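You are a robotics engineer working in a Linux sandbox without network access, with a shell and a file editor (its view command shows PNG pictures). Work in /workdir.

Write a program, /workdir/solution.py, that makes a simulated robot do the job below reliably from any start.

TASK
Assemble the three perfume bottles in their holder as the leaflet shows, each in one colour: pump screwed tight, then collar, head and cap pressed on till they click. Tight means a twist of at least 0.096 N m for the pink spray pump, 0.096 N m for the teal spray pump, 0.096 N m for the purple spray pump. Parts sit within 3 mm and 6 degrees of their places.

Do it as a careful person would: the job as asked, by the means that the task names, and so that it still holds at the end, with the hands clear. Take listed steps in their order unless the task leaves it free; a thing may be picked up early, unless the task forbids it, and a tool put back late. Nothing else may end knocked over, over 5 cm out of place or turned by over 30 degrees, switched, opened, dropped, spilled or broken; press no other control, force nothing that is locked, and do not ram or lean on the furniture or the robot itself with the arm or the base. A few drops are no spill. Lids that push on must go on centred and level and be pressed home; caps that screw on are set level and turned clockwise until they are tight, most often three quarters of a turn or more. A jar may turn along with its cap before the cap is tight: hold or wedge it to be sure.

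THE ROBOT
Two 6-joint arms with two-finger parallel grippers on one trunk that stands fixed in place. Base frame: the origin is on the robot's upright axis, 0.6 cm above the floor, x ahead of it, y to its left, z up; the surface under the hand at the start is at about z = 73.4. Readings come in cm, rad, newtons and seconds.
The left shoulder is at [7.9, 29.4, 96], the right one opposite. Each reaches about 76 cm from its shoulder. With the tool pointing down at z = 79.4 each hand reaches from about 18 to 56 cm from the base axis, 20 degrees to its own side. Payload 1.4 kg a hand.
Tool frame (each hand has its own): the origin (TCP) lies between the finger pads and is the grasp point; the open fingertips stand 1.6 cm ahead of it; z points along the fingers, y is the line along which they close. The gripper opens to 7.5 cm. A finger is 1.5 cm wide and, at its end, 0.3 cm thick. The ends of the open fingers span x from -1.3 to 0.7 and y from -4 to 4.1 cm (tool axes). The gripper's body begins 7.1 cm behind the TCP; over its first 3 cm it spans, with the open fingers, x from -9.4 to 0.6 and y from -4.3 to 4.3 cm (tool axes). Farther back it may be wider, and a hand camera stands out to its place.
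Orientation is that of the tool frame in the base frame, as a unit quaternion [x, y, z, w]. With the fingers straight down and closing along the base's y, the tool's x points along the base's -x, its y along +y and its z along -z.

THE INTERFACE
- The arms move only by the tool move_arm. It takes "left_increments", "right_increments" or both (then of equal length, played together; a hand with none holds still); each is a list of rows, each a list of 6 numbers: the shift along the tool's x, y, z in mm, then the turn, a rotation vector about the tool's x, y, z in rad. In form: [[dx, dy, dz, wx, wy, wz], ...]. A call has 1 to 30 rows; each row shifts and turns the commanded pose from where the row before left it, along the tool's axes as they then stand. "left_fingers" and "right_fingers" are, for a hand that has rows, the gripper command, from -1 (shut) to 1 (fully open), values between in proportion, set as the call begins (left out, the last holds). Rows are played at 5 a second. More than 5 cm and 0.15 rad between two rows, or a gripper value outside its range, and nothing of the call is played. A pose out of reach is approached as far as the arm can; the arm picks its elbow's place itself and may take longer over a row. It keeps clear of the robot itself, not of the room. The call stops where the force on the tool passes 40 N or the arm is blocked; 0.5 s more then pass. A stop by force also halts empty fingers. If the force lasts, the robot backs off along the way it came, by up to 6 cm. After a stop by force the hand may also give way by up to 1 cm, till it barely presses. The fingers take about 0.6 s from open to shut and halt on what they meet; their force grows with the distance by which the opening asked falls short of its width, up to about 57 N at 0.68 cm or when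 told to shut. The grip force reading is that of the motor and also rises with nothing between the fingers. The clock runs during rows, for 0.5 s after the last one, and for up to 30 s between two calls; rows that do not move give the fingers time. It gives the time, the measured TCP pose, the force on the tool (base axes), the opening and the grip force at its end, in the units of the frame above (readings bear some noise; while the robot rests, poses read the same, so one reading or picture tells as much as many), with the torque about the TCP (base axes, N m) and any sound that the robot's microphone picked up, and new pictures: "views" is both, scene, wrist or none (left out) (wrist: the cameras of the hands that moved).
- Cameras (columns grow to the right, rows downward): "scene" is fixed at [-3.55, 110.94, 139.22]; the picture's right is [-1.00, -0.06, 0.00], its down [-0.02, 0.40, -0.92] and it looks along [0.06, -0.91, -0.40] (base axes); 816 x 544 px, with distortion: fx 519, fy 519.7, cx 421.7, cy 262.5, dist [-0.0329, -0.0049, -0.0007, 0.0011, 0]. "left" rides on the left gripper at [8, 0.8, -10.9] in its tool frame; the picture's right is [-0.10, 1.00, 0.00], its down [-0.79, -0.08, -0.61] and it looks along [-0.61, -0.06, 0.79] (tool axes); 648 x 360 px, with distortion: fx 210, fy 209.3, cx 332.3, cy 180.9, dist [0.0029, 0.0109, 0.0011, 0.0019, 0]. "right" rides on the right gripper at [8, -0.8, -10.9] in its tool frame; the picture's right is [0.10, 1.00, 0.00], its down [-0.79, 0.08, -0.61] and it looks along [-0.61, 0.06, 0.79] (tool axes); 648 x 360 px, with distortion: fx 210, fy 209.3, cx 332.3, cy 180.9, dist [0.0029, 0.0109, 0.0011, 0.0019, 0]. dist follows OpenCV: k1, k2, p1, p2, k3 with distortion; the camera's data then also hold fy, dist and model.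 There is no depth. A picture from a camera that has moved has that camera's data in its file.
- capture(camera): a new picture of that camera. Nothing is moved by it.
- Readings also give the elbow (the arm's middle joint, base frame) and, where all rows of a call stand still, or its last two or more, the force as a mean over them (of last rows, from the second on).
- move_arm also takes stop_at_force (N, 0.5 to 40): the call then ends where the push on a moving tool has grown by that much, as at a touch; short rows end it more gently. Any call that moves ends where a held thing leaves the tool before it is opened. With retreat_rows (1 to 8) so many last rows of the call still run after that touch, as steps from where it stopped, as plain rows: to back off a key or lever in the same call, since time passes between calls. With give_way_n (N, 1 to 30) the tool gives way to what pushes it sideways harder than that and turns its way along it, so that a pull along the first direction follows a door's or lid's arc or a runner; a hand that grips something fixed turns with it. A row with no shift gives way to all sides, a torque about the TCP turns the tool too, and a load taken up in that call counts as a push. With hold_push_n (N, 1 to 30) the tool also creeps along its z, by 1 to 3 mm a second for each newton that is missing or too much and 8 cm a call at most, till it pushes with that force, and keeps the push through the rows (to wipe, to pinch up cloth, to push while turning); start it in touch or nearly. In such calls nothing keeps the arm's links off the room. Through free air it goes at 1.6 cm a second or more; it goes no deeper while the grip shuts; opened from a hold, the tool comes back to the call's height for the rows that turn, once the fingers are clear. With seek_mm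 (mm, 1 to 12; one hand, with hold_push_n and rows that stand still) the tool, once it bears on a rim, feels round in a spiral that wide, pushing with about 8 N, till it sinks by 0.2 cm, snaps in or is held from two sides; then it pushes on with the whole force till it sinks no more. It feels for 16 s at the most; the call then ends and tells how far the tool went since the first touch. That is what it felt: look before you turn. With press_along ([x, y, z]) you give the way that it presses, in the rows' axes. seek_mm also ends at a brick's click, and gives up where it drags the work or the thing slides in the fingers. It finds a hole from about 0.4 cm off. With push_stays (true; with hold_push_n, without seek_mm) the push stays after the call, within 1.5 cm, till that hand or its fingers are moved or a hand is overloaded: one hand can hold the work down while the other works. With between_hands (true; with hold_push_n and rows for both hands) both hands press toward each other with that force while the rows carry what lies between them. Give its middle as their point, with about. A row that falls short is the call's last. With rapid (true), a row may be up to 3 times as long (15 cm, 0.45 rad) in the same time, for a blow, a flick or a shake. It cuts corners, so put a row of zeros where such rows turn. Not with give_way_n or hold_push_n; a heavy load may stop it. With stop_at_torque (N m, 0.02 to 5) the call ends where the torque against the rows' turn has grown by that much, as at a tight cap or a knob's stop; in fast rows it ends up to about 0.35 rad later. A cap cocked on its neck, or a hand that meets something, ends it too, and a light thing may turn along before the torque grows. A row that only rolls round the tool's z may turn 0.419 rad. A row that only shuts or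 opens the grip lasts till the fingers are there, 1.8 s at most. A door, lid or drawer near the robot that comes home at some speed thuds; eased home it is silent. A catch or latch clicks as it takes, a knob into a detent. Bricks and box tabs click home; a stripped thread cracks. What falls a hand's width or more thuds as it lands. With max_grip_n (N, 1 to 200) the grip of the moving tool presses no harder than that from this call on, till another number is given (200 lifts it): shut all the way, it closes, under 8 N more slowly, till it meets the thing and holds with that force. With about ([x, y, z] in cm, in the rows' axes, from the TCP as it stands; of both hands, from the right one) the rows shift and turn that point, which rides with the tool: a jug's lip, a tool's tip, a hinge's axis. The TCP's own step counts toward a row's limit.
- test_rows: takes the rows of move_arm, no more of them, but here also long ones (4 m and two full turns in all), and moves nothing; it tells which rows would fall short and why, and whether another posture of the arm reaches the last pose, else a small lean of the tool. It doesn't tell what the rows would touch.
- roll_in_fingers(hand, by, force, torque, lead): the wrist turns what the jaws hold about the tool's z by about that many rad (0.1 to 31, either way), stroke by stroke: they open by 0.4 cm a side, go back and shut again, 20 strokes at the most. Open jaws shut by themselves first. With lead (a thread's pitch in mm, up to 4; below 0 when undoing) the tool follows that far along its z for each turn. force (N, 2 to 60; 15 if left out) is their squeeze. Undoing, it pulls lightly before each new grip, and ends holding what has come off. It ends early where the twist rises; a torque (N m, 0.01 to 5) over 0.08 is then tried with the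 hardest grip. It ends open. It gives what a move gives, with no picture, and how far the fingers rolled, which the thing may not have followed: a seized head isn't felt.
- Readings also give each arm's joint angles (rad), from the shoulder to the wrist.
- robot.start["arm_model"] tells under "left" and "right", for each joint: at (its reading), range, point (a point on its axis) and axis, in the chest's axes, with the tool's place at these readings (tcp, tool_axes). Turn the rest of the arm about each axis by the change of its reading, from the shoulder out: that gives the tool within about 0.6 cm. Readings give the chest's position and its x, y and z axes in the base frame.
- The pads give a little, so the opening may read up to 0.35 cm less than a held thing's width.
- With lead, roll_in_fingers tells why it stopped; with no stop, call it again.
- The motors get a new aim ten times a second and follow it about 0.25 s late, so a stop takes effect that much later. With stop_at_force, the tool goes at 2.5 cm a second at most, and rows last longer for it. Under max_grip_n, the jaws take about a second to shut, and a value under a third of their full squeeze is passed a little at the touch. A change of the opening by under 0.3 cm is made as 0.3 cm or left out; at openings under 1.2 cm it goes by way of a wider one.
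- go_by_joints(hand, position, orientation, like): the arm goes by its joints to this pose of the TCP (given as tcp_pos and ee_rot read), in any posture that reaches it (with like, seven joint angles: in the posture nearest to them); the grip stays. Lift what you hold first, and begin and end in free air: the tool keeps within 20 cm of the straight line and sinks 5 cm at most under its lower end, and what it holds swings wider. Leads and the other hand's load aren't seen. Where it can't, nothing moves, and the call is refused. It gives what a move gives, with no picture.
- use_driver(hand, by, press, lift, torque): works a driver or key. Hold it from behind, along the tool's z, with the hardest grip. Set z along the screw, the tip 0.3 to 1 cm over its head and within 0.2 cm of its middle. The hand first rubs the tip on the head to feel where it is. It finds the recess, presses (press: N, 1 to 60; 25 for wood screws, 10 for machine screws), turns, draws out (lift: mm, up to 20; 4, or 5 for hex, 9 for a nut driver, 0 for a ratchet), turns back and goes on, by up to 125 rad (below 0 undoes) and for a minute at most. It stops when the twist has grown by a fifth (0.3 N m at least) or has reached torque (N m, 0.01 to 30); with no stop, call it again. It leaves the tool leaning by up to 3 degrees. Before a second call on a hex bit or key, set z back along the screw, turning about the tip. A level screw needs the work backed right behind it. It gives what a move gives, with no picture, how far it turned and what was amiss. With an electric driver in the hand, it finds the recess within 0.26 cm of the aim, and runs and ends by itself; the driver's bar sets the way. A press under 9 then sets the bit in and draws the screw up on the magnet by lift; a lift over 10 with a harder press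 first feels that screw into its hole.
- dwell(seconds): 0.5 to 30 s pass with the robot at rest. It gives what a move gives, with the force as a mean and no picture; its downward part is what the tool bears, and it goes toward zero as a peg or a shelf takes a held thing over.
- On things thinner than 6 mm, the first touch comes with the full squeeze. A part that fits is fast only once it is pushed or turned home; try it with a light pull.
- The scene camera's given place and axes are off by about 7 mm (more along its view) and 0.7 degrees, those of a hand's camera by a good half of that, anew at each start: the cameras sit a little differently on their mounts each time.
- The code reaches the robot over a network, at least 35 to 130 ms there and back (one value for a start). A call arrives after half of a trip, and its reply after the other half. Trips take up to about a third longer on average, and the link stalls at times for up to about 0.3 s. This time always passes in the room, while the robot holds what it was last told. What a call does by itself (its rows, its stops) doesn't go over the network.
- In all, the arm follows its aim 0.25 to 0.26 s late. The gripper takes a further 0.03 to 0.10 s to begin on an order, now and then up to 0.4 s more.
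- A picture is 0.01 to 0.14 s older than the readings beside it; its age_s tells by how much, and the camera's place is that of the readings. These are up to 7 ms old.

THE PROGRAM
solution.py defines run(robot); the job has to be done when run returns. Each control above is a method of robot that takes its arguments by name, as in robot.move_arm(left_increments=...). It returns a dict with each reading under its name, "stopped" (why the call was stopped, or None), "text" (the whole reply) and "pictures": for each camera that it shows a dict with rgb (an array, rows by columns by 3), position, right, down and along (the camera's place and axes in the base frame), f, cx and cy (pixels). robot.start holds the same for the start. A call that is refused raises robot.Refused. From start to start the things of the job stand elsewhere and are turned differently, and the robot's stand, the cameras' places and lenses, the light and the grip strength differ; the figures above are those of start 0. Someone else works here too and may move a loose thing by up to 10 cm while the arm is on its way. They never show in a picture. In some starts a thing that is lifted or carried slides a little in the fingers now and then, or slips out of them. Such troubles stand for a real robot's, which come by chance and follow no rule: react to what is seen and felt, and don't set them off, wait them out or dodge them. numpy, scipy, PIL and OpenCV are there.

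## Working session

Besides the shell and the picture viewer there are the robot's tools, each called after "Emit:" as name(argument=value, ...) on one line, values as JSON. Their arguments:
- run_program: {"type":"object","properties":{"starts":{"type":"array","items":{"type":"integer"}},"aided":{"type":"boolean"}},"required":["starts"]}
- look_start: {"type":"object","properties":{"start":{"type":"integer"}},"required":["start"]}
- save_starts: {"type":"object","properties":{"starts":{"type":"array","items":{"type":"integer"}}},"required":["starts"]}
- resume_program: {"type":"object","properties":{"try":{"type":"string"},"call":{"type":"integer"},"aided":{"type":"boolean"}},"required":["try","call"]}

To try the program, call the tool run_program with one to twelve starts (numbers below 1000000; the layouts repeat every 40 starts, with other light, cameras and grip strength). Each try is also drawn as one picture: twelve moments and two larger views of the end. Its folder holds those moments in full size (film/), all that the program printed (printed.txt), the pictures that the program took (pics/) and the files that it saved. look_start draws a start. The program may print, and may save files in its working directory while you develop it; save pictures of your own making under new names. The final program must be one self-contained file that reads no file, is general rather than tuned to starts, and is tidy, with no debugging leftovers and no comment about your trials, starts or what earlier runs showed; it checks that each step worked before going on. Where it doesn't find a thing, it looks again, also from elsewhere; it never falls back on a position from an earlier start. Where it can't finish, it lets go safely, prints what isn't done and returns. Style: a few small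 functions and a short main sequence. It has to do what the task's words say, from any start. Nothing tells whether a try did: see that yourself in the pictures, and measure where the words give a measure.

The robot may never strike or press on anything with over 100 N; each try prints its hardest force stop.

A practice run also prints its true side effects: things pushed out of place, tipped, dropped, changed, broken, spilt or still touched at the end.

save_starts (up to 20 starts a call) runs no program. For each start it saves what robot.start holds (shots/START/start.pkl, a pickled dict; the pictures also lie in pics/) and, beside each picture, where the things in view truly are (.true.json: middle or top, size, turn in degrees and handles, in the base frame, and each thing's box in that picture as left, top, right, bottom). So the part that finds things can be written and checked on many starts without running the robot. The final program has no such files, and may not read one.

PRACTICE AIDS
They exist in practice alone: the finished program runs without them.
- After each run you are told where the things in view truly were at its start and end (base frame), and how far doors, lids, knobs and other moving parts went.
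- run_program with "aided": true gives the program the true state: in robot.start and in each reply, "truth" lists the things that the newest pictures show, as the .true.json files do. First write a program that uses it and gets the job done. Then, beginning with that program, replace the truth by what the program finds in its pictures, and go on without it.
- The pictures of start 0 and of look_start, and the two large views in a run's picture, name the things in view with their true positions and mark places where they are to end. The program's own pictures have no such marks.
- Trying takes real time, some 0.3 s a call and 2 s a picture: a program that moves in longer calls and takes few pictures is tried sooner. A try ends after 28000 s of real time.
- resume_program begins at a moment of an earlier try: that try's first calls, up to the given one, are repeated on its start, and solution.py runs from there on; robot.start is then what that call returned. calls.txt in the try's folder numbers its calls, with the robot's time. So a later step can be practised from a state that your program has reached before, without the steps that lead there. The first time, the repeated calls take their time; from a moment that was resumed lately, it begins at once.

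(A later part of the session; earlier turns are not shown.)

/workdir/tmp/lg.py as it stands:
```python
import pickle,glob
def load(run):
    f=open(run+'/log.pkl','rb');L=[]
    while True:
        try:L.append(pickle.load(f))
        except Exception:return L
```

```bash
cd /workdir && sed -n 268,282p src/c_vision.py; sed -n 1,52p src/d_world.py; cat src/f_find.py
```

```text
        self.found = found.mean() > (0.2 if self.thing.kind not in KINDS else 0.4) and found.sum() >= 8
        expected = expected[found]
        slopes, offsets = outline.slopes(outline.points[found], outline.normals[found]), offsets[found]
        slopes = np.c_[slopes, outline.normals[found], np.ones(len(offsets))]
        if self.thing.rods:
            points, normals, more = outline.rod_offsets(others, shift, max(reach, min(search, 8)))
            slopes = np.vstack([slopes, np.c_[outline.slopes(points, normals), normals, np.zeros(len(more))]])
            offsets, expected = np.r_[offsets, more], np.r_[expected, normals @ shift]
        weights = 1 / (1 + ((offsets - expected) / (0.3 * reach)) ** 2) ** 2 / (0.25 * reach) ** 2
        # The last three unknowns let a whole outline shift and swell a little, and are eliminated.
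        matrix = slopes.T @ (slopes * weights[:, None]) + np.diag([0] * 6 + [100, 100, 25])
        vector = slopes.T @ (weights * offsets)
        carry = matrix[:6, 6:] @ inv(matrix[6:, 6:])
        self.matrix, self.vector = matrix[:6, :6] - carry @ matrix[6:, :6], vector[:6] - carry @ vector[6:]


# ---------------------------------------------------------------- the model of the room

STANDING = np.array([1, 1, 0.01, 0.002, 0.002, 0.2])  # doubt about a thing that stands on the table
LYING = np.array([1, 1, 0.5, 0.15, 0.15, 0.15])
BEAM_MIDDLE, BEAM_HALF = np.array([2.0, 0, 12.3]), np.array([12.0, 41.0, 3.5])  # carries the shoulders


class World:
    """All things and both arms' errors, with one joint covariance."""

    def __init__(self, robot):
        self.covariance = np.zeros((0, 0))
        self.slots = {}
        self.things = {}
        self.lost = {(colour, kind): Thing(kind, colour) for kind in KINDS for colour in COLOURS}
        self.overview = []  # pictures of the whole table
        self.arms = [Arm(robot, side, self) for side in SHOULDERS]

    def doubt(self, owner, deviations, anew=False):
        """Add to the uncertainty of an arm or a thing, or set it anew."""
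        if owner not in self.slots:
            self.slots[owner] = len(self.covariance) + np.arange(len(deviations))
            self.covariance = np.pad(self.covariance, (0, len(deviations)))
        slot = self.slots[owner]
        if anew:
            self.fade(slot, 0)
        self.covariance[slot, slot] += np.square(deviations)

    def fade(self, slot, factor):
        self.covariance[slot] *= factor
        self.covariance[:, slot] *= factor

    def add(self, thing, deviations):
        self.things[thing.colour, thing.kind] = thing
        self.lost.pop((thing.colour, thing.kind), None)
        self.doubt(str(thing), deviations, anew=True)

    def lose(self, thing):
        self.lost[thing.colour, thing.kind] = self.things.pop((thing.colour, thing.kind)).at(thing.frame)

    def fasten(self, part):
        self.things[part.colour, "bottle"].join(self.things.pop((part.colour, part.kind)))

    def correct(self, step):
        for arm in self.arms:
            arm.correct(step[self.slots[arm]])
        for thing in self.things.values():
            thing.place = nudge(thing.place, step[self.slots[str(thing)]])

    def constrain(self, thing, frame, deviations, support=None):
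        """Correct the model by knowing how a thing rests on the table or on another thing."""


# ---------------------------------------------------------------- finding things

AREAS = {"bottle": 26, "pump": 3.8, "collar": 7.5, "head": 2.0, "cap": 13}  # of their outlines, roughly


def votes(pictures, points, colour):
    """The share of the pictures in which each point has the colour."""
    total = count = 0
    for picture in pictures:
        seen = local(picture.camera, points)
        pixels = picture.project(seen)
        free = sample(picture.free, pixels) * (seen[..., 2] > 1)
        total, count = total + free * sample(picture.masks[colour], pixels), count + free
    return total / (count + 0.5)


def find_slab(pictures, kind, colour, around, reach, yaws):
    """The place where the top of a box shows in its colour, with other colours all round it."""
    prism, cell = SHAPES[kind][0], 0.4
    steps = cell * np.arange(-int(reach / cell) - 38, int(reach / cell) + 39)
    points = np.stack(np.meshgrid(steps + around[0], steps + around[1], prism.top, indexing="ij"), -1)[:, :, 0]
    shares = votes(pictures, points, colour).astype(np.float32)
    window = points[:77, :77] - points[38, 38]
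    results = []
    for yaw in yaws:
        distance = box_distance((window @ rot(yaw * Z))[..., :2], prism.half)
        inside, rim = distance < 0, (distance > 0) & (distance < 2)
        scores = cv2.matchTemplate(shares, (inside / inside.sum() - rim / rim.sum()).astype(np.float32), cv2.TM_CCORR)
        row, column = np.unravel_index(scores.argmax(), scores.shape)
        results.append((scores.max(), pose(points[row + 38, column + 38] * [1, 1, 0], rot(yaw * Z))))
    score, place = max(results, key=lambda result: result[0])
    return score, Thing(kind, colour, place)


def find_leaflet(pictures, holder):
    """The leaning leaflet behind the holder, by its white lower edge and corners against the table."""
    lean = rot(0.47 * Y)
    along, corners = np.outer(np.linspace(-20, 20, 14), Y), np.array([[0, y, z] for y in (-1, 1) for z in (1, 2, 3)])
    inside = np.vstack([along + 0.6 * Z, corners * [1, 20.3, 1]]) @ lean.T
    outside = np.vstack([along - 0.6 * Z, corners * [1, 21.7, 1]]) @ lean.T
    trials = np.array(list(itertools.product(np.arange(11, 21, 0.5), np.arange(-13, 8), np.arange(-0.2, 0.21, 0.025))))
    feet = holder.frame @ pose(trials * [1, 1, 0], rot(trials * Z))
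    scores = votes(pictures, apply(feet, inside), "white") * votes(pictures, apply(feet, outside), "wooden")
    return feet[scores.mean(1).argmax()] @ pose(axes=lean) @ pose(SHAPES["leaflet"][0].half[0] * X)


def replay(world, pictures):
    """Correct the model by pictures that were taken in earlier postures."""
    postures = [arm.posture for arm in world.arms]
    for picture in pictures:
        picture.arm.take(picture.posture)
        world.observe(picture)
    for arm, posture in zip(world.arms, postures):
        arm.take(posture)


def review(world, pictures):
    """Fit the model anew to the pictures, the best views of the holder first."""
    holder = world.things["pale", "holder"]

    def worth(picture):
        outline = Outline(holder, picture, picture.camera)
        return outline.in_sight(outline.points, []).sum() / outline.whole - outline.range / 200

    for arm in world.arms:
        world.doubt(arm, ERROR_DOUBTS.ravel(), anew=True)
    for thing in world.things.values():
        world.add(thing, loose(thing))
    replay(world, sorted(pictures, key=worth, reverse=True))


def loose(thing):
    """The doubt about a thing that has only been seen roughly."""
    return LYING if thing.kind == "pump" else STANDING


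def find_fixtures(world, pictures):
    """Find the holder, the white block and the leaflet, and the cameras' errors with them."""
    score, holder = find_slab(pictures, "holder", "pale", (45, 5), 30, np.arange(-1.2, 1.21, 0.05))
    if score < 0.2:
        return False
    world.things.clear()
    world.add(holder, STANDING)
    review(world, pictures)
    yaws = heading(holder.frame[:, 0]) + np.arange(-0.3, 0.31, 0.03)
    world.add(find_slab(pictures, "block", "white", apply(holder.frame, -19 * Y), 9, yaws)[1], STANDING)
    leaflet = find_leaflet(pictures, holder)
    for name, offset in (("middle", 0), ("left", 63), ("right", -63)):  # the neighbours' leaflets stand in its row
        world.add(Thing("leaflet", name, shifted(leaflet, offset * holder.frame[:3, 1])), STANDING)
    return True


def blobs(picture, colour):
    """The middle of each patch of a colour, and its area as seen from 1 cm."""
    contours = cv2.findContours(picture.masks[colour] & picture.free, cv2.RETR_EXTERNAL, cv2.CHAIN_APPROX_SIMPLE)[0]
    for hull in map(cv2.convexHull, contours):
        moments = cv2.moments(hull)
        if moments["m00"] > 8:
            middle = np.array([moments["m10"], moments["m01"]]) / moments["m00"]
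            area = moments["m00"] + cv2.arcLength(hull, True) / 2
            yield middle, area / picture.focal.prod() / norm(picture.ray(middle)) ** 3


def spots(world, pictures, thing, height):
    """Where patches of the right colour and size put a part's middle, if that is at the given height."""
    points, holder = [], world.things["pale", "holder"].frame
    for picture in pictures:
        eye = picture.camera[:3, 3]
        for middle, area in blobs(picture, thing.colour):
            point = picture.point_at(middle, height)
            on_bench = box_distance(local(holder, point)[:2] - [0, 5], [36, 52]) < 0
            if on_bench and 0.3 < area * norm(point - eye) ** 2 / AREAS[thing.kind] < 1.9:
                points.append(point)
    points = np.reshape(points, (-1, 3))
    for other in world.things.values():
        points = points[other.distance(points) > {"leaflet": -1, "holder": -1}.get(other.kind, 0.4)]
    if len(points):
        ring = SHAPES["cap"][0].corners[:32:2] * 2.5
        points = points[votes(pictures, points[:, None] * [1, 1, 0] + ring, "wooden").mean(1) > 0.15]
    for _ in range(6):
        if not len(points):
            break
        near = norm(points[:, None] - points, axis=-1) < 0.6
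        crowd = near[near.sum(1).argmax()]
        yield points[crowd].mean(0)
        points = points[~crowd]


def likeness(thing, views, reach):
    """How well a thing's outline shows in the pictures, each given with the known things' outlines."""
    total, count = 0, 0.5
    for picture, camera, others in views:
        outline = Outline(thing, picture, camera)
        outline.keep(outline.in_sight(outline.points, others))
        if len(outline.points) >= 6:
            weight = len(outline.points) / outline.whole * min(30 / outline.range, 2)
            total, count = total + weight * outline.contrast(reach)[0], count + weight
    return total / count


def pump_axes(pictures, middle):
    """How a pump lies, by the direction in which its white tube leaves the ferrule."""
    yaws, tilts = (grid.ravel() for grid in np.meshgrid(np.arange(0, 6.28, 0.08), np.arange(1.1, 2.5, 0.12)))
    axes = rot(np.outer(yaws, Z)) @ rot(np.outer(tilts, Y))
    points = middle + axes[:, None, :, 2] * np.array([1.3, -1.4, -2, -2.6, -3.2, -3.8, -4.4])[:, None]
    return axes[np.argmax(votes(pictures, points, "streak").sum(1) * (points[:, :, 2].min(1) > 0))]


def candidates(world, pictures, thing, rest):
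    """Places that a part might have."""
    half = thing.prisms[0 if thing.kind == "bottle" else -1].top / 2
    if thing.kind == "pump":
        for height in (1.05, 1.7, 2.4, 3.1):
            for spot in spots(world, pictures, thing, height):
                yield pose(spot, pump_axes(pictures, spot)) @ pose(-half * Z)
        return
    turns = spins(18) if abs(rest[2, 2]) < 0.9 else spins(24)[:12 if thing.kind == "bottle" else 1]
    for spot in spots(world, pictures, thing, apply(rest, half * Z)[2]):
        yield from pose(spot, (turns @ rest)[:, :3, :3]) @ pose(-half * Z)


def climb(thing, views):
    """Shift and turn a part on the table till it fits best. Gives its likeness and the part there."""
    best = likeness(thing, views, 2), thing
    for size in (0.5, 0.5, 0.25, 0.15):
        for twist in np.vstack([np.diag([size, size, 0, 0, 0, 0.3 * size])[[0, 1, 5]] * side for side in (1, -1)]):
            trial = thing.at(nudge(best[1].place, lever(best[1].place[:3, 3] - best[1].middle) @ twist))
            best = max(best, (likeness(trial, views, 2), trial), key=lambda pair: pair[0])
    return best


def find_part(world, pictures, thing):
    """The likeness of a part's best place in the pictures, and the part there."""
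    views = [(picture, picture.camera, world.outlines(picture)) for picture in pictures]
    best = 0, thing
    for rest in thing.rests()[:None if thing.handled else 1]:
        trials = list(map(thing.at, candidates(world, pictures, thing, rest)))
        if trials:
            found = climb(max(trials, key=lambda trial: likeness(trial, views, 4)), views)
            best = found if found[0] > best[0] + 0.04 else best
    return best


def find_parts(world, pictures):
    """Look in the pictures for all parts whose place isn't known, the big ones first."""
    found = []
    for thing in sorted(world.lost.values(), key=lambda thing: -AREAS[thing.kind]):
        score, thing = find_part(world, pictures, thing)
        if score > 0.42:
            world.add(thing, loose(thing))
            found.append(thing)
    return found


def let_rest(world, thing):
    """Where a part is seen close to a way of resting on the table, take it to rest just so."""
    for rest in thing.rests():
        up = thing.frame[:3, :3] @ rest[2, :3]
        if thing.kind != "bottle" and abs(rest[2, 2]) < 0.9:
            axis = thing.frame[:3, 2]
            up = rest[2, 2] * axis + norm(rest[2, :2]) * unit(Z - axis[2] * axis)
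        if up[2] > 0.975 and abs(thing.frame[2, 3] - rest[2, 3]) < 0.35:
            frame = nudge(thing.frame, np.r_[0, 0, rest[2, 3] - thing.frame[2, 3], np.cross(up, Z)])
            world.constrain(thing, frame, [9, 9, 0.03, 0.003, 0.003, 9])
```

```bash
cd /workdir && cat src/g_plan.py src/i_job.py src/dev_log.py
```

```text
# ---------------------------------------------------------------- planning

TILTS = np.radians(np.arange(-132, 133, 6))
# Where a part may be gripped: the height of the pads on it, and the least height for the fingertips.
GRIP_HEIGHTS = {"bottle": [(3.8, 2.5)], "pump": [(0.85, -0.1), (-2.0, -9), (-3.5, -9)],
                "collar": [(1.2, 0.5)], "head": [(0.9, 0.2)], "cap": [(2.2, 1.0)]}
JAW_ROOM = 0.55  # between each open jaw and the part
HOVER = 9.0  # the hand comes down on its work from this far above


def grips(thing):
    """Hand poses in a part's frame, by turn about the part and by the way it sits in the hand."""
    axes = tool_axes(0.0, TILTS)
    drop = ((finger_corners(0)[0].reshape(-1, 3) - PAD) @ axes[:, 2].T).min(0)
    ways = np.vstack([pose(np.outer(np.maximum(height, least - np.maximum(drop, -1)), Z)
                           - axes @ (PAD if height > 0 else 1.35 * PAD), axes)
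                      for height, least in GRIP_HEIGHTS[thing.kind]])
    if thing.kind == "bottle":
        ways = np.vstack(spins(4)[:2, None] @ ways)
    return symmetries(thing)[:, None] @ ways


def symmetries(thing):
    return spins(2 if thing.kind == "bottle" else 36)


def width(thing, grip):
    """A part's width between the jaws."""
    prism = thing.prisms[0 if thing.kind == "bottle" else -1] if apply(grip, PAD)[2] > -1 else thing.rods[0]
    return 2 * prism.half[int(abs(grip[1, 1]) > 0.7)]


def rate(world, arm, hands, opening, skip, rises=(0, 2, 5, HOVER)):
    """How well the arm can come down to each pose from above; minus infinity if it can't."""
    flat = hands.reshape(-1, 4, 4)
    scores = np.where((np.abs(flat[:, 2, 1]) < 0.15) & (flat[:, 2, 2] < -0.3), 1.0, -1.0)
    live = np.flatnonzero(scores > 0)
    for rise in rises if len(live) else ():
        scores[live] = np.minimum(scores[live], (arm.joints_for(shifted(flat[live], rise * Z))[1] - 0.06) / 0.3)
    for rise in rises:
        live = np.flatnonzero(scores > 0)
        if len(live):
            balls = arm.balls(shifted(flat[live], rise * Z), opening)
            is_tip = np.zeros(balls.shape[1], bool)
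            is_tip[:len(hand_balls(0))] = hand_balls(0)[:, 2] > -1
            room = np.minimum(world.clearance(balls[:, is_tip], skip, table=False) - 0.1,
                              world.clearance(balls[:, ~is_tip], skip) - 0.4)
            scores[live] = np.minimum(scores[live], np.where(balls[:, is_tip, 2].min(1) > 0.03, room, -1))
    joints = np.abs(arm.joints_for(flat)[0])
    ease = 2 * np.sqrt(np.abs(scores)) - 1.5 * flat[:, 2, 2] - 0.3 * joints[:, 4] - 0.1 * joints[:, 5]
    return np.where(scores > 0, ease, -np.inf).reshape(hands.shape[:-2])


def level(thing):
    """Spin a round part's frame so that level jaws can take it even where it lies on its side."""
    axis = thing.place[:3, 2]
    if thing.kind != "bottle" and abs(axis[2]) < 0.95:
        across = unit(np.cross(Z, axis))
        thing.place = pose(thing.place[:3, 3], np.c_[np.cross(across, axis), across, axis])


class Holds:
    """For a part at some place: the best grip and its score, by arm and by the way it sits in the hand."""

    def __init__(self, world, thing, frame, skip=(), only=None):
        choices = grips(thing)
        widths = np.array([width(thing, grip) for grip in choices[0]])
        scores = np.full((len(world.arms), *choices.shape[:2]), -np.inf)
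        for (index, arm), size in itertools.product(enumerate(world.arms), set(widths)):
            some = (widths == size) & (only is None or np.isfinite(only.scores[index]))
            by_tube = size < 1
            if some.any() and not (by_tube and frame[2, 2] > 0.9):
                hands = frame @ choices[:, some]
                scores[index][:, some] = rate(world, arm, hands, size + 2 * JAW_ROOM, [thing, *skip]) - 0.6 * by_tube
        self.frame, self.scores = frame, scores.max(1)
        self.grips = choices[scores.argmax(1), np.arange(len(widths))]


class Move:
    """The best way for one arm to take a part from one place to another."""

    def __init__(self, world, source, target):
        scores = source.scores + target.scores
        best = np.unravel_index(scores.argmax(), scores.shape)
        self.score, self.arm, self.grip, self.target = scores[best], world.arms[best[0]], source.grips[best], target.frame


def free_places(world, thing, rests):
    """Places on the bare table where a part could be put down, the roomiest first."""
    holder = world.things["pale", "holder"].frame
    points = apply(holder, np.array(list(itertools.product(range(-20, 13, 2), range(-16, 30, 2), [0.0]))))
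    room = world.clearance(np.pad(points + Z, ((0, 0), (0, 1)))[:, None], [thing], table=False)
    bare = votes(world.overview, points[:, None] + 2 * SHAPES["cap"][0].corners[:32:4], "wooden").mean(1) > 0.7
    worth = np.minimum(room, 8) - 0.15 * norm(points - [33, 0, 0], axis=1)
    usable = bare & (room > 3.5)
    points = points[usable][np.argsort(-worth[usable])]
    while len(points):
        for rest in rests:
            for turn in spins(8)[:8 if abs(rest[2, 2]) < 0.9 else 4 if thing.kind == "bottle" else 1]:
                place = pose(points[0]) @ turn @ rest
                if world.clearance(np.pad(apply(place, thing.skin), ((0, 0), (0, 1))), [thing], table=False) > 1.5:
                    yield place
        points = points[norm(points - points[0], axis=1) > 5]


def plan_detour(world, thing, source, target):
    """The best move to a place on the table from which the part can go on to its target, and their score."""
    best, most = None, -np.inf
    for rests in (thing.rests()[:1], thing.rests()[1:]):
        for count, place in enumerate(free_places(world, thing, rests) if np.isfinite(source.scores.max()) else ()):
            if count > 24 and most > 0:
                return best, most
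            first = Move(world, source, Holds(world, thing, place, only=source))
            onward = Move(world, Holds(world, thing, place, only=target), target)
            score = first.score + max(onward.score, -10) - 7.5
            if score > most and norm(gap(thing.frame, place) * [1, 1, 1, 4, 4, 4]) > 4:
                best, most = first, score
    return best, most


def is_free(world, arm, waypoints, margin):
    hands = arm.hands_at(arm.joint_path(waypoints, 0.6))
    balls = arm.balls(hands, arm.opening)
    if arm.held:
        points = apply(hands @ arm.held.place, arm.held.skin)
        balls = np.hstack([balls, np.pad(points, ((0, 0), (0, 0), (0, 1)))])
    room = world.clearance(balls)
    steps = 0.2 * np.arange(len(room))
    return (room > np.minimum(margin, np.minimum(room[0] + steps, room[-1] + steps[::-1]) - 0.3)).all()


def fly(world, arm, hand):
    """Take the hand to a pose through free air, by way of another posture if need be."""
    start, end = arm.posture.joints, arm.exact_joints(hand)
    ways = [[start, end]]
    for share in (0.3, 0.6, 1.0):
        raised = [joints + share * (np.r_[joints[0], 0.1, -0.25, 1.3, 0, joints[5]] - joints) for joints in (start, end)]
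        ways += [[start, np.mean(raised, axis=0), end], [start, *raised, end]]
    for margin, way in itertools.product((2.5, 1.0), ways):
        if is_free(world, arm, way, margin):
            return arm.follow(way[1:])
    raise Trouble(f"the {arm.side} arm has no free way")


def park(world, arm):
    side = np.sign(arm.shoulder[1])
    hand = pose([27, side * 42, 23], tool_axes(side * 0.4, 0.1))
    if norm(gap(arm.hand, hand)) > 4:
        fly(world, arm, hand)


def travel(world, arm, hand):
    """Get the other arm out of the way and take this one to a pose."""
    for other in world.arms:
        if other is not arm:
            park(world, other)
    fly(world, arm, hand)


# ---------------------------------------------------------------- looking around

# Poses (x, y, z, yaw, tilt) from which the left hand sees its half of the table; the right one mirrors them.
VIEWS = [(25, 38, 19, 1.4, -0.1), (26, 24, 19, 1.5, 0), (28, 38, 20, 0, -0.2), (27, 22, 20, -0.3, -0.25),
         (26, 4, 18, -0.3, -0.15), (33, 6, 19, -1.2, 0), (38, 10, 18, 0, 0), (38, 20, 18, 0.8, 0),
         (40, 30, 18, -1.2, 0), (40, 32, 18, -0.2, 0)]


def survey(world):
    """Look over the table with both hands, and find the fixtures and the parts."""
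    for rise, turn in ((0, 0), (2, 0.25)):
        for arm in world.arms:
            side = np.sign(arm.shoulder[1])
            for x, y, z, yaw, tilt in VIEWS:
                travel(world, arm, pose([x, side * y, z + rise], tool_axes(side * (yaw - turn), tilt)))
                world.overview.append(arm.snap())
            arm.calibrate_mount([picture for picture in world.overview if picture.arm is arm])
        if find_fixtures(world, world.overview):
            find_parts(world, world.overview)
            for _ in range(2):
                review(world, world.overview)
            return
    raise Trouble("the holder is nowhere to be seen")


def look_over(world, point, turn):
    """Take a picture of a point of the table from as near as an arm gets, if one does."""
    yaws, tilts, backs = (grid.ravel() for grid in np.meshgrid(np.arange(-1.8, 1.9, 0.3), [-0.2, 0, 0.3, 0.6], [0, 6, 12]))
    hands = pose(point + 13 * Z - rot(np.outer(yaws, Z))[:, :, 0] * backs[:, None], tool_axes(yaws, tilts))
    scores = np.array([rate(world, arm, hands, arm.opening, (), (-2, 0)) for arm in world.arms])
    scores += 0.5 * np.cos(yaws - turn) - 0.03 * backs
    index, best = np.unravel_index(scores.argmax(), scores.shape)
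    if not np.isfinite(scores.max()):
        return []
    travel(world, world.arms[index], hands[best])
    world.arms[index].look()
    return [world.arms[index].picture]


def search(world, colour, kind):
    """Look for a part all over the bench, first where it was last, or else far from the hands."""
    holder, last = world.things["pale", "holder"].frame, world.lost[colour, kind].place[:3, 3] * [1, 1, 0]
    points = apply(holder, np.array(list(itertools.product((-17, 0, 15), (-30, -12, 6, 24, 40), [0]))))
    points = [last, *points[np.argsort(norm(points - last, axis=1))]] if last.any() else points[np.argsort(-points[:, 0])]
    pictures = []
    for point in points:
        pictures = pictures[-4:] + look_over(world, point, -0.9) + look_over(world, point, 0.9)
        if pictures and find_parts(world, pictures):
            replay(world, pictures[::-1])
        if (colour, kind) in world.things:
            return
    raise Trouble(f"the {colour} {kind} is nowhere to be seen")


# ---------------------------------------------------------------- the job

def plan_move(world, thing, aside=False):
    """A part's next move, and whether that goes to its seat rather than to a better place on the table."""
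    let_rest(world, thing)
    level(thing)
    bottle = world.things[thing.colour, "bottle"]
    frame = shifted(seat(world, bottle), SEATS[thing.kind][0] * Z) if thing is not bottle else seat(world, thing)
    source, target = Holds(world, thing, thing.frame, own_parts(world, thing)), Holds(world, thing, frame, [bottle])
    move = Move(world, source, target)
    if aside or move.score < 4:
        detour, score = plan_detour(world, thing, source, target)
        if aside or score > move.score:
            return detour, False
    return move if np.isfinite(move.score) else None, True


def set_aside(world, things):
    """Take the first of these parts that can be gripped to a free place."""
    for thing in things:
        move = plan_move(world, thing, aside=True)[0]
        if move:
            pick(world, move.arm, thing, move.grip)
            return put_down(world, move.arm, move.target)
    raise Trouble("there is no room for the jaws")


def loose_parts_near(world, thing, distance):
    """The other loose parts that come this close to a thing, the nearest first."""
    others = [other for other in world.things.values() if other.kind in KINDS and str(other) != str(thing)
              and not (other.kind == "bottle" and is_seated(world, other))]
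    gaps = {other: thing.distance(apply(other.frame, other.skin)).min() for other in others}
    return sorted((other for other in others if gaps[other] < distance), key=gaps.get)


def advance(world, thing):
    """Do the next thing that brings a part nearer to being home."""
    if thing.kind == "pump" and is_seated(world, thing):
        return screw(world, thing)
    in_the_way = loose_parts_near(world, thing.at(seat(world, thing)), 0.8)
    if in_the_way:
        return set_aside(world, in_the_way + loose_parts_near(world, in_the_way[0], 6))
    move, to_seat = plan_move(world, thing)
    if not move:
        return set_aside(world, loose_parts_near(world, thing, 10))
    pick(world, move.arm, thing, move.grip)
    if not to_seat:
        return put_down(world, move.arm, move.target)
    insert(world, move.arm, carry(world, move.arm, seat(world, thing)))
    world.hand_over(thing, None)
    if thing.kind in KINDS[2:]:
        world.fasten(thing)
        thing = world.things[thing.colour, "bottle"]
    else:
        world.doubt(str(thing), [0, 0, 0.1, 0.03, 0.03, 0])
        world.constrain(thing, upright(thing.frame, seat(world, thing)[2, 3]), [9, 9, 0.02, 0.002, 0.002, 9])
    withdraw(world, move.arm, thing)


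def upright(frame, height):
    return nudge(frame, np.r_[0, 0, height - frame[2, 3], np.cross(frame[:3, 2], Z)])


def steps_left(world):
    """The parts that are not home, in the leaflet's order."""
    return [(colour, kind) for kind in KINDS for colour in COLOURS if (colour, kind) in world.lost
            or (colour, kind) in world.things and not (kind == "bottle" and is_seated(world, world.things[colour, kind]))]


def free_hand(world, arm):
    """After a trouble: put down what the hand still holds, or let go of what it touches, and rise."""
    thing = arm.held
    if thing and arm.opening < arm.least_opening:
        world.hand_over(thing, None)
        world.lose(thing)
    if not arm.held:
        arm.play([arm.command] * 3, opening=max(arm.opening + 2 * JAW_ROOM * (arm.squeeze > 3), 2))
    if arm.hand[2, 3] < 15:
        arm.slide(shifted(arm.hand, min(HOVER, 16 - arm.hand[2, 3]) * Z), 1.5)
    if arm.held:
        track(world, arm, thing, 4 * CARRIED)
        for place in free_places(world, thing, thing.rests()):
            hands = place @ symmetries(thing) @ inv(thing.place)
            if np.isfinite(rate(world, arm, hands, arm.opening + 2 * JAW_ROOM, [thing], (0.3, 2, 5, HOVER)).max()):
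                return put_down(world, arm, place)
        raise Trouble(f"there is no place for the {thing}")


def assemble(world):
    """Work through the steps. Of the parts of one kind, the one that has had the fewest tries comes next."""
    tries = collections.Counter()
    while steps := steps_left(world):
        step = min((step for step in steps if step[1] == steps[0][1]), key=lambda step: tries[step] // 3)
        tries[step] += 1
        if tries[step] > 12:
            return
        try:
            for arm in world.arms:
                if arm.held or arm.hand[2, 3] < HOVER or arm.squeeze > 3:
                    free_hand(world, arm)
            for thing in [thing for thing in world.things.values() if thing.kind in KINDS and thing.misses > 3]:
                world.lose(thing)
            if step in world.lost or (world.lost and tries[step] == 1):
                search(world, *(step if step in world.lost else next(iter(world.lost))))
            else:
                advance(world, world.things[step])
        except Trouble as trouble:
            print(f"Trying again, since {trouble}.")


def run(robot):
    world = World(robot)
    try:
        survey(world)
        assemble(world)
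        for arm in world.arms:
            free_hand(world, arm)
            park(world, arm)
    except Trouble as trouble:
        print(f"Stopping, since {trouble}.")
    missing = [f"{colour} {kind}" for colour, kind in steps_left(world)]
    print("Not done: " + ", ".join(missing) if missing else "All three bottles are assembled.")

import pickle, time, traceback, functools, builtins
np.set_printoptions(precision=2,suppress=True,linewidth=170)
NAMES={'bottle':'perfume bottle','pump':'spray pump','collar':'bottle collar','head':'spray head','cap':'bottle cap'}
class Rec:
    def __init__(s,robot):
        s._r=robot;s.start=robot.start;s.Refused=robot.Refused;s.n=0;s.f=open('log.pkl','wb');pickle.dump(('start',{},robot.start),s.f);s.truth={t['name']:t for t in robot.start.get('truth',[])}
    def __getattr__(s,name):
        if name.startswith('_'): raise AttributeError(name)
        def call(**k):
            o=getattr(s._r,name)(**k);s.n+=1;pickle.dump((name,k,o),s.f);s.f.flush()
            s.truth.update({t['name']:t for t in o.get('truth') or []})
            x={k:v for k,v in o.items() if not k.startswith(('left','right','chest','time','text','truth','pictures')) and v}
            if x or 'out of reach' in o['text']:note('  !',x,'reach' if 'out of reach' in o['text'] else '')
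            return o
        return call
NOTES=None
def note(*a):
    global NOTES
    NOTES=NOTES or open('notes.txt','w')
    builtins.print(f'[{REC.n}]',*a,file=NOTES,flush=True)
def print(*a): note('PRINT',*a)
OVER=None
_look=Arm.look
def _dev_look(self):
    global OVER
    r=_look(self);OVER=OVER or open('over.pkl','wb')
    p=self.picture;O=self.world.outlines(p);D=[]
    for o in O:
        if len(o.points):
            D.append((o.pixels.astype(np.float16),o.in_sight(o.points,O)))
            if o.thing.kind=='pump':
                q=p.project(apply(o.view,np.outer(np.arange(-4.27,2.5,.42),Z)));D.append((q,np.zeros(len(q),bool)))
    pickle.dump((REC.n,D),OVER);OVER.flush()
    low={str(k):(round(float(v),2),k.misses) for k,v in r.items() if (v<.45 and k.arm) or (k.misses>2 and k.kind in KINDS)}
    if low:note('  low',low)
    return r
Arm.look=_dev_look
def tru(t):
    x=REC.truth.get(t.colour+' '+NAMES[t.kind]);b=REC.truth.get(t.colour+' perfume bottle')
    if not x or not b:return ''
    if x is b: return f"T {x['centre']} tilt {x['tilt']}"
    return f"T {np.array(x['centre'][:2])-b['centre'][:2]} top {x['foot_top_z'][1]-b['foot_top_z'][0]:.1f} yaw {x['yaw']} tilt {x['tilt']} btilt {b['tilt']}"
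def save(w):
    def th(t):return {k:v for k,v in vars(t).items() if k not in('arm','prisms','rods')}|dict(arm=t.arm and t.arm.side,prisms=[vars(p) for p in t.prisms],rods=[vars(p) for p in t.rods])
    d=dict(cov=w.covariance,slots={(k.side if isinstance(k,Arm) else k):v for k,v in w.slots.items()},
      arms=[{k:(v if k not in('world','posture','robot','picture') else None) for k,v in vars(a).items()}|{'pj':a.posture.joints,'pl':a.posture.lash} for a in w.arms],
      things=[th(t) for t in w.things.values()],lost=[th(t) for t in w.lost.values()])
    pickle.dump((REC.n,d),SAVES);SAVES.flush()
def hook(name,before=None,after=None):
    f=globals()[name]
    def g(*a,**k):
        if before:before(*a,**k)
        r=f(*a,**k)
        if after:after(r,*a,**k)
        return r
    globals()[name]=g
def lean(h):return round(float(np.degrees(np.arctan2(-h[2,0],-h[2,2]))))
hook('advance',lambda w,t:(save(w),note('ADVANCE',t,t.middle,f'up {t.frame[2,2]:.2f} cpu {time.process_time():.0f}')))
hook('search',lambda w,c,k:(save(w),note('SEARCH',c,k)))
hook('find_part',None,lambda r,w,p,t:(r[0]<.5 or REC.n>60) and note('  found',t,round(r[0],2),r[1].middle,round(r[1].frame[2,2],1)))
hook('plan_move',None,lambda r,w,t,aside=False:note('  plan',t,*((round(r[0].score,1),r[0].arm.side,'seat' if r[1] else r[0].target[:3,3],'lean',lean(t.frame@r[0].grip),'rel',lean(r[0].grip),'w',width(t,r[0].grip)) if r[0] else ['NONE'])))
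hook('pick',None,lambda r,w,a,t,g:note('  picked',a.opening,a.squeeze,gap(inv(g),t.place)))
hook('lower',None,lambda r,a,g,rim,d:note('  lower',r,gap(g,a.hand),tru(a.held)))
hook('press',None,lambda r,a:note('  press',r,a.opening,tru(a.held)))
hook('plan_strokes',None,lambda r,w,p:note('  strokes',r[0].side,len(r[1]),lean(r[1][0])))
hook('stroke',None,lambda r,a,p,path:(r or p.turned>21) and note('  stroke',r,round(p.turned,1),local(a.world.things[p.colour,'bottle'].frame,p.frame[:3,3]),tru(p)))
_run=run
def run(robot):
    global REC,SAVES
    REC=Rec(robot);SAVES=open('saves.pkl','wb')
    try:_run(REC)
    except Exception:note(traceback.format_exc())
    note('END',f'cpu {time.process_time():.0f}')
```

```bash
cd /workdir && cat src/h_handle.py; cat tmp/dry.py; cat tmp/names.py | head -40
```

```text
# ---------------------------------------------------------------- handling

GRIP_FORCE, SCREW_GRIP, PRESS_GRIP, MOST_PUSH = 25, 30, 40, 33  # N
TIGHT = 0.096 + 0.05  # N m: the twist that is asked for, and what the wrist's friction adds to its reading
STROKE_STEP = np.pi / 18
THREAD = 6 * np.pi  # rad from where a pump rests loosely to where it is tight
NUDGED = np.array([0.15, 0.15, 0.02, 0.005, 0.005, 0.04])  # doubt about a part that the jaws have just met or left
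CARRIED = np.array([0.015, 0.005, 0.015, 0.002, 0.004, 0.002])  # the same, in the hand's axes, for one in the jaws
# Heights above its seat at which a part can catch on a rim, and the steps in which to feel for the opening.
RIMS = {"bottle": [(1.55, 0.12)], "pump": [(4.7, 0.35), (1.45, 0.12)], "collar": [(1.45, 0.1)],
        "head": [(0.2, 0.1)], "cap": [(1.25, 0.12)]}
FEELERS = np.array([[0, 0], [1, 0], [-1, 0], [0, 0], [0, 1], [0, -1], [2, 0], [-2, 0], [1.3, 1], [-1.3, -1],
                    [1.3, -1], [-1.3, 1]])  # along and across the camera's view


def seat(world, thing):
    """The place where a part comes to rest before it is screwed or pressed home."""
    if thing.kind == "bottle":
        pocket = [0, POCKET_STEP * (1 - COLOURS.index(thing.colour)), POCKET_FLOOR]
        return world.things["pale", "holder"].frame @ pose(pocket, rot(Z * np.pi / 2))
    return pose(apply(world.things[thing.colour, "bottle"].frame, SEATS[thing.kind][0] * Z))


def is_seated(world, thing):
    off = inv(seat(world, thing)) @ thing.frame
    return norm(off[:2, 3]) < 0.4 and -1 < off[2, 3] < 0.35 and off[2, 2] > 0.99


def track(world, arm, thing, deviations):
    """Look at a part that may have moved, and the farther around the worse it fits. Tells whether it is there."""
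    world.doubt(str(thing), deviations)
    share = arm.look().get(thing, 1)
    for factor in (3, 12):
        if share < 0.45:
            world.doubt(str(thing), np.minimum(factor * np.asarray(deviations), [1, 1, 1, 0.2, 0.2, 0.2]))
            share = world.observe(arm.picture).get(thing, 1)
    return share > 0.25


def reach(world, arm, thing, grip):
    """Bring the open jaws down round a part."""
    def above(height):
        return shifted(thing.frame @ grip, height * Z)

    def check(doubt):
        if not track(world, arm, thing, doubt * STANDING):
            world.lose(thing)
            raise Trouble(f"the {thing} isn't where it was")
        let_rest(world, thing)

    travel(world, arm, above(HOVER))
    check(0.1)
    if not np.isfinite(rate(world, arm, above(0), width(thing, grip) + JAW_ROOM, own_parts(world, thing), [0.2])):
        raise Trouble(f"there is less room round the {thing} than it seemed")
    arm.slide(above(4.5), 2, opening=width(thing, grip) + 2 * JAW_ROOM)
    check(0.03)
    arm.settle(above(3.5), 0.15)
    arm.slide(above(0.7))
    arm.look()
    arm.settle(above(0), 0.1)
    arm.look()


def own_parts(world, thing):
    """The things that the hand may come close to when it has this part."""
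    return [thing, world.things[thing.colour, "bottle"]] if thing.arm or thing.frame[2, 3] > 5 else [thing]


def shut(arm, size, force):
    arm.play([arm.command] * 7, opening=0, max_grip_n=force)
    if not -0.55 < arm.opening - size < 0.45:
        raise Trouble(f"the {arm.side} jaws shut to {arm.opening} cm on something {size:.1f} cm wide")


def grasp(world, arm, thing, grip):
    reach(world, arm, thing, grip)
    thing.handled = True
    shut(arm, width(thing, grip), GRIP_FORCE)
    track(world, arm, thing, NUDGED)
    world.hand_over(thing, arm)
    arm.least_opening = max(arm.opening - 0.6, arm.opening / 2)


def check_hold(world, arm):
    if not track(world, arm, arm.held, CARRIED):
        raise Trouble(f"the {arm.held} has shifted in the jaws")


def pick(world, arm, thing, grip):
    grasp(world, arm, thing, grip)
    arm.slide(shifted(arm.hand, HOVER * Z), 2)
    check_hold(world, arm)


def carry(world, arm, place):
    """Take the held part to above a place. Gives the turn about its own axis that suits the arm."""
    thing, turns = arm.held, symmetries(arm.held)
    hands = place @ turns @ inv(thing.place)
    scores = rate(world, arm, hands, arm.opening + JAW_ROOM, own_parts(world, thing), (0.4, 2, 5, HOVER - 1))
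    if not np.isfinite(scores.max()):
        raise Trouble(f"the {thing} can't be set down as it is held")
    travel(world, arm, shifted(hands[scores.argmax()], HOVER * Z))
    check_hold(world, arm)
    return turns[scores.argmax()]


def lower(arm, goal, rim, depth):
    """Creep down toward a pose, keeping to its line till the rim is passed. Tells whether nothing was met."""
    def lag():
        return arm.reading[2, 3] - arm.command[2, 3]

    arm.slack, free_lag = arm.aim() - arm.posture.joints, lag()
    for _ in range(80):
        off = gap(arm.hand, goal)
        if -off[2] < depth or lag() - free_lag > 0.6:
            return -off[2] < depth
        step = 0.15 if norm(off[:2]) < 0.06 or -off[2] < rim - 0.4 or lag() - free_lag > 0.3 else 0.03
        twist = off * [0.6, 0.6, 0, 0.3, 0.3, 0.3] - np.r_[step * Z, 0, 0, 0]
        arm.drive([arm.aim() + arm.change_to(nudge(arm.hand, twist))])
    return False


def press(arm):
    """Push the held part down, harder and harder, till it clicks."""
    goal = arm.hand
    arm.play([arm.command] * 2, opening=0, max_grip_n=PRESS_GRIP)
    for _ in range(14):
        off = gap(arm.hand, goal)
        if arm.clicks or arm.force[2] > MOST_PUSH - 3 or off[2] > 1.1:
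            break
        straighten = arm.change_to(nudge(arm.hand, off * [0.5, 0.5, 0, 0.5, 0.5, 0.5]))
        arm.drive([arm.aim() + straighten + arm.strain(3)] * 2)
    arm.relax()
    return arm.clicks > 0


def insert(world, arm, spin):
    """Lower the held part onto its seat, feeling for the opening where it catches; press it home if it clicks."""
    thing = arm.held

    def goal(height, aside=(0, 0)):
        across = arm.hand[:3, 1]
        shift = height * Z + aside[0] * np.cross(across, Z) + aside[1] * across
        return shifted(seat(world, thing) @ spin @ inv(thing.place), shift)

    def enter(rim, aside):
        arm.settle(goal(rim + 0.6, aside), 0.1)
        check_hold(world, arm)
        arm.settle(goal(rim + 0.35, aside))
        if lower(arm, goal(0, aside), rim, rim - 0.7 if rim > 2 else -1):
            return rim > 2
        entered = gap(goal(0), arm.hand)[2] < 0.3
        if thing.kind in KINDS[2:] and gap(goal(0), arm.hand)[2] < 0.6:
            return press(arm)
        arm.relax()
        return entered

    arm.clicks = 0
    arm.slide(goal(5.8 if thing.kind == "pump" else 3.8), 2)
    check_hold(world, arm)
    for rim, step in RIMS[thing.kind]:
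        arm.slide(goal(rim + 0.9), 0.5)
        if not any(enter(rim, step * feeler) for feeler in FEELERS):
            raise Trouble(f"the {thing} doesn't go home")


def withdraw(world, arm, thing):
    """Open the jaws and rise."""
    arm.play([arm.command] * 3, opening=arm.opening + 2 * JAW_ROOM)
    track(world, arm, thing, NUDGED + [0, 0, 0.1, 0, 0, 0])
    arm.slide(shifted(arm.hand, 4 * Z), 1.5)
    track(world, arm, thing, 0.3 * NUDGED)
    arm.slide(shifted(arm.hand, (HOVER - 4) * Z), 2.5)
    if not track(world, arm, thing, 0.3 * NUDGED):
        world.lose(thing)


def put_down(world, arm, place):
    thing = arm.held
    goal = place @ carry(world, arm, place) @ inv(thing.place)
    arm.slide(shifted(goal, 1.5 * Z), 2)
    arm.look()
    lower(arm, goal, 9, -1)
    arm.relax()
    world.hand_over(thing, None)
    world.doubt(str(thing), 0.3 * LYING * [0, 0, 1, 1, 1, 0])
    let_rest(world, thing)
    withdraw(world, arm, thing)


def plan_strokes(world, pump):
    """The arm and the grips along the longest clockwise stroke that it can give a pump."""
    choices = shifted(grips(pump)[::-1, :len(TILTS)][:, np.abs(TILTS) < 1], 0.3 * Z)
    best, most = None, 0
    for arm in world.arms:
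        scores = rate(world, arm, seat(world, pump) @ choices, 3.2, own_parts(world, pump), (-0.6, 2, 5, HOVER))
        for way, start in zip(*np.nonzero(np.isfinite(scores.T))):
            order = (start + np.arange(16)) % len(choices)
            worst = np.minimum.accumulate(scores[order, way])
            worth = (worst + 3 * (-choices[0, way, 2, 2] - 1)) * np.sqrt(np.arange(16) + 1e-9)
            if worth.max() > most and worth.argmax() > 2:
                best, most = (arm, choices[order[:worth.argmax() + 1], way]), worth.max()
    if not best:
        raise Trouble(f"no arm can turn the {pump}")
    return best


def stroke(arm, pump, path):
    """Grip the pump, turn it, let go and turn back. Tells whether the twist showed it to be tight."""
    hands = pose(pump.frame[:3, 3]) @ path
    arm.settle(hands[0], 0.1)
    slack = arm.aim() - arm.exact_joints(arm.hand)
    joints = np.array([arm.exact_joints(hand) + slack for hand in hands])
    shut(arm, width(pump, path[0]), SCREW_GRIP)
    done, hard = 1, []
    while done < len(joints) and sum(hard[-4:]) < 3:
        steps = joints[done:done + (1 if any(hard[-2:]) else 4)]
        arm.drive(steps + arm.strain(2))
        hard.append(arm.moment[2] > TIGHT)
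        done += len(steps)
        pump.turned += len(steps) * STROKE_STEP
    arm.play([arm.command] * 3, opening=arm.opening + 2 * JAW_ROOM)
    arm.drive(joints[:done][::-1])
    return sum(hard[-4:]) >= 3


def screw(world, pump):
    """Turn a pump down its thread, stroke by stroke, till it is tight."""
    bottle = world.things[pump.colour, "bottle"]
    arm, path = plan_strokes(world, pump)
    pump.place = pose(pump.place[:3, 3])
    reach(world, arm, pump, path[0])
    for _ in range(int(1.5 * THREAD / STROKE_STEP / (len(path) - 1))):
        tight = stroke(arm, pump, path)
        world.doubt(str(bottle), 0.3 * NUDGED * [1, 1, 0, 0, 0, 1])
        world.doubt(str(pump), [0.05, 0.05, 0.08, 0, 0, 0])
        world.constrain(pump, seat(world, pump), [0.02, 0.02, 9, 0.01, 0.01, 9], bottle)
        track(world, arm, pump, [0.01, 0.01, 0.03, 0, 0, 0])
        if not is_seated(world, pump):
            break
        if tight and (pump.turned > 0.9 * THREAD or local(bottle.frame, pump.frame[:3, 3])[2] < np.mean(SEATS["pump"])):
            world.fasten(pump)
            return withdraw(world, arm, bottle)
    raise Trouble(f"the {pump} doesn't get tight")
from rp import *
import solution as S,multiprocessing,traceback,os,pickle
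def world(run):
    w,P,T=replay(run,45 if '020_' in run else 43);w.overview=P=P[:20]
    find_fixtures(w,P);find_parts(w,P);review(w,P);review(w,P)
    for (c,k),t in list(w.lost.items()):
        x=T.get(c+' '+NAMES[k])
        if x and k!='pump':w.add(t.at(pose([x['centre'][0]-.3,x['centre'][1],0])),STANDING*.01)
    return w
def one(run):
    out=[];s=run.split('start')[1];t0=time.time()
    w=world(run)
    def play(a,commands,opening=None,**k):
        a.command=a.reading=commands[-1];a.squeeze=0
        if opening is not None:a.opening=opening
        a.take(Posture(a.aim(),np.zeros(6)))
    Arm.play=play;Arm.look=lambda a:{}
    for a in w.arms:a.command=a.reading
    S.shut=lambda a,size,f:setattr(a,'opening',size)
    def lower(a,goal,rim,depth):a.settle(shifted(goal,max(depth,0)*Z),.01);return depth>0
    S.lower=lower;S.press=lambda a:True;S.print=lambda x:out.append('!'+x[20:])
    def search(w,c,k):raise Trouble('lost '+c+k)
    S.search=search;S.stroke=lambda a,p,path:setattr(p,"turned",20) or True
    lean=lambda h:round(float(np.degrees(np.arctan2(-h[2,0],-h[2,2]))))
    pm,ps,ca=S.plan_move,S.plan_strokes,S.carry
    def plan_move(w,t,aside=False):
        r=pm(w,t,aside)
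        if not r[0] or r[0].score<6 or not r[1]: out.append(f"{t.colour[:2]}-{t.kind[:4]}:"+(f"{r[0].score:.1f}{r[0].arm.side[0]}{lean(t.frame@r[0].grip)}{'t' if width(t,r[0].grip)<1 else ''}>{lean(r[0].grip) if r[1] else 'T'}" if r[0] else 'NONE'))
        return r
    def plan_strokes(w,p):r=ps(w,p);out.append(f"S{len(r[1])}/{lean(r[1][0])}");return r
    S.plan_move,S.plan_strokes=plan_move,plan_strokes
    try:S.assemble(w)
    except Exception:out.append(traceback.format_exc())
    o=[x for i,x in enumerate(out) if out[:i].count(x)<2 or x[0]=='S']
    return f"{s} left {len(steps_left(w))} {time.time()-t0:.0f}s "+' '.join(o)
if __name__=='__main__':
    for r in multiprocessing.Pool(2,maxtasksperchild=1).imap(one,sorted(sum([glob.glob('/workdir/runs/'+a) for a in sys.argv[1:]],[]),key=lambda r:int(r.split('start')[1]))):print(r,flush=True)
import ast,builtins,sys,symtable
src=open('/workdir/solution.py').read();top=symtable.symtable(src,'s','exec');G={s.get_name() for s in top.get_symbols() if s.is_assigned() or s.is_imported() or s.is_namespace()};used=set()
def walk(t):
    for s in t.get_symbols():
        if s.is_referenced() and (s.is_global() or t is top):
            used.add(s.get_name())
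            if s.get_name() not in G and not hasattr(builtins,s.get_name()) and s.get_name() not in('REC','SAVES'):print('undefined',s.get_name(),t.get_name())
    for c in t.get_children():walk(c)
walk(top);print('unused',G-used-{'run','functools'})
```

```bash
cd /workdir && cat tmp/rp.py; export OMP_NUM_THREADS=1; cd tmp; time python3 dry.py '020_*' 2>&1 | cut -c1-900
```

```text
import sys;sys.path[:0]=['/workdir','/workdir/tmp']
from lg import *;from mont import *;from solution import *
import types,time
np.set_printoptions(precision=2,suppress=True,linewidth=170)
NAMES={'bottle':'perfume bottle','pump':'spray pump','collar':'bottle collar','head':'spray head','cap':'bottle cap'}
def replay(run,upto=10**9):
    L=load(run)[:upto];w=World(types.SimpleNamespace(start=L[0][2]));T={};P=[]
    for n,k,o in L:
        T.update({t['name']:t for t in o.get('truth') or []})
        if n=='start' or 'left_tcp_pos' not in o: continue
        for a in w.arms:
            if a.side+'_increments' in k:
                a.read(o)
                if a.side in o['pictures']: P.append(Picture(o['pictures'][a.side],a))
    for a in w.arms: a.calibrate_mount([p for p in P if p.arm is a][:10])
    w.pictures=P
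    return w,P,T
def draw(w,p,sc=2):
    im=cv2.resize(p.rgb[...,::-1],None,fx=sc,fy=sc,interpolation=cv2.INTER_CUBIC);O=w.outlines(p)
    for o in O:
        if not len(o.points):continue
        v=o.in_sight(o.points,O)
        for q,k in zip(o.pixels,v):
            if abs(q).max()<2000: cv2.circle(im,tuple(np.round(((q+.5)*sc-.5)).astype(int).tolist()),1 if sc>2 else 0,(0,255,0) if k else (0,0,255),-1)
    return im
0 left 0 28s te-pump:5.1l0t>T pi-pump:6.8r6>T pi-pump:5.7l-30>60 S16/6 te-pump:5.1r36>-54 S14/18 pu-pump:5.7l-24>66 S14/18 pi-coll:6.0r42>42 pi-head:5.0l30>30
1 left 0 26s pu-pump:3.9r11t>T pi-pump:4.2r24>-66 S16/12 te-pump:5.1l-24>66 S14/24 pu-pump:5.7r-24>66 S15/12 pi-head:5.6l18>18
2 left 0 27s pi-pump:5.9l12>T pi-pump:5.7l-30>60 S16/0 te-pump:5.2l18t>T te-pump:5.9l-30>60 S16/6 pu-pump:5.8r-30>60 S16/0 pi-coll:6.0l-30>-30
3 left 0 22s pi-bott:5.1l42>42 pi-pump:5.7r-31>60 S11/30 te-pump:5.7r-30>60 S13/24 pu-pump:3.9r42t>T pu-pump:5.8l-30>60 S16/12 pi-cap:6.0l48>48
4 left 10 30s te-bott:4.7l30>30 pu-bott:5.9r42>42 pi-pump:5.0l24>-66 S12/24 te-pump:5.7r-30>60 S9/36 pu-pump:NONE te-coll:6.1r42>T pu-pump:NONE pi-head:6.9r12>T te-cap:6.5r30>T !there is no room for the jaws. !there is no room for the jaws.
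5 left 0 22s pi-pump:4.9r-24>66 S16/6 te-pump:5.2r-24>66 S16/0 pu-pump:5.4r36>-54 S16/0
6 left 0 29s pi-pump:5.9r-24>66 S13/24 te-pump:4.5r-24>66 S11/24 pu-pump:5.6r6t>T pu-pump:5.8l-30>60 S14/18 pi-coll:6.2r6>T
7 left 10 26s pi-bott:5.8l42>42 pi-pump:NONE te-coll:5.8r48>T pi-pump:NONE !there is no room for the jaws. !there is no room for the jaws. te-pump:6.8l0>T te-pump:5.8l-30>60 S13/24 pu-pump:5.8l18>T pu-pump:5.8l-30>60 S12/30
8 left 0 23s pi-pump:5.5l42>-48 S16/6 te-pump:5.8l-30>60 S16/12 pu-pump:7.0l0>T pu-pump:5.7r-24>66 S13/24 pi-coll:5.8r48>48
9 left 10 25s pi-pump:6.9l0>T pi-pump:5.8r-30>60 S16/6 te-pump:5.4r-30>60 S13/18 pu-pump:NONE !there is no room for the jaws. pu-pump:NONE !there is no room for the jaws.
10 left 0 26s pi-pump:5.4r36>-54 S13/18 te-pump:7.0r6>T te-pump:5.5l-24>66 S15/12 pu-pump:5.7r-24>66 S16/6 te-head:5.8r18>18
11 left 0 25s pi-pump:5.0l-24>66 S16/0 te-pump:6.8l-12>T te-pump:5.6l42>-48 S16/6 pu-pump:5.2l-30>60 S16/6 pu-head:4.4l-24>-24
real	2m36.486s
user	5m3.016s
sys	0m1.133s
```

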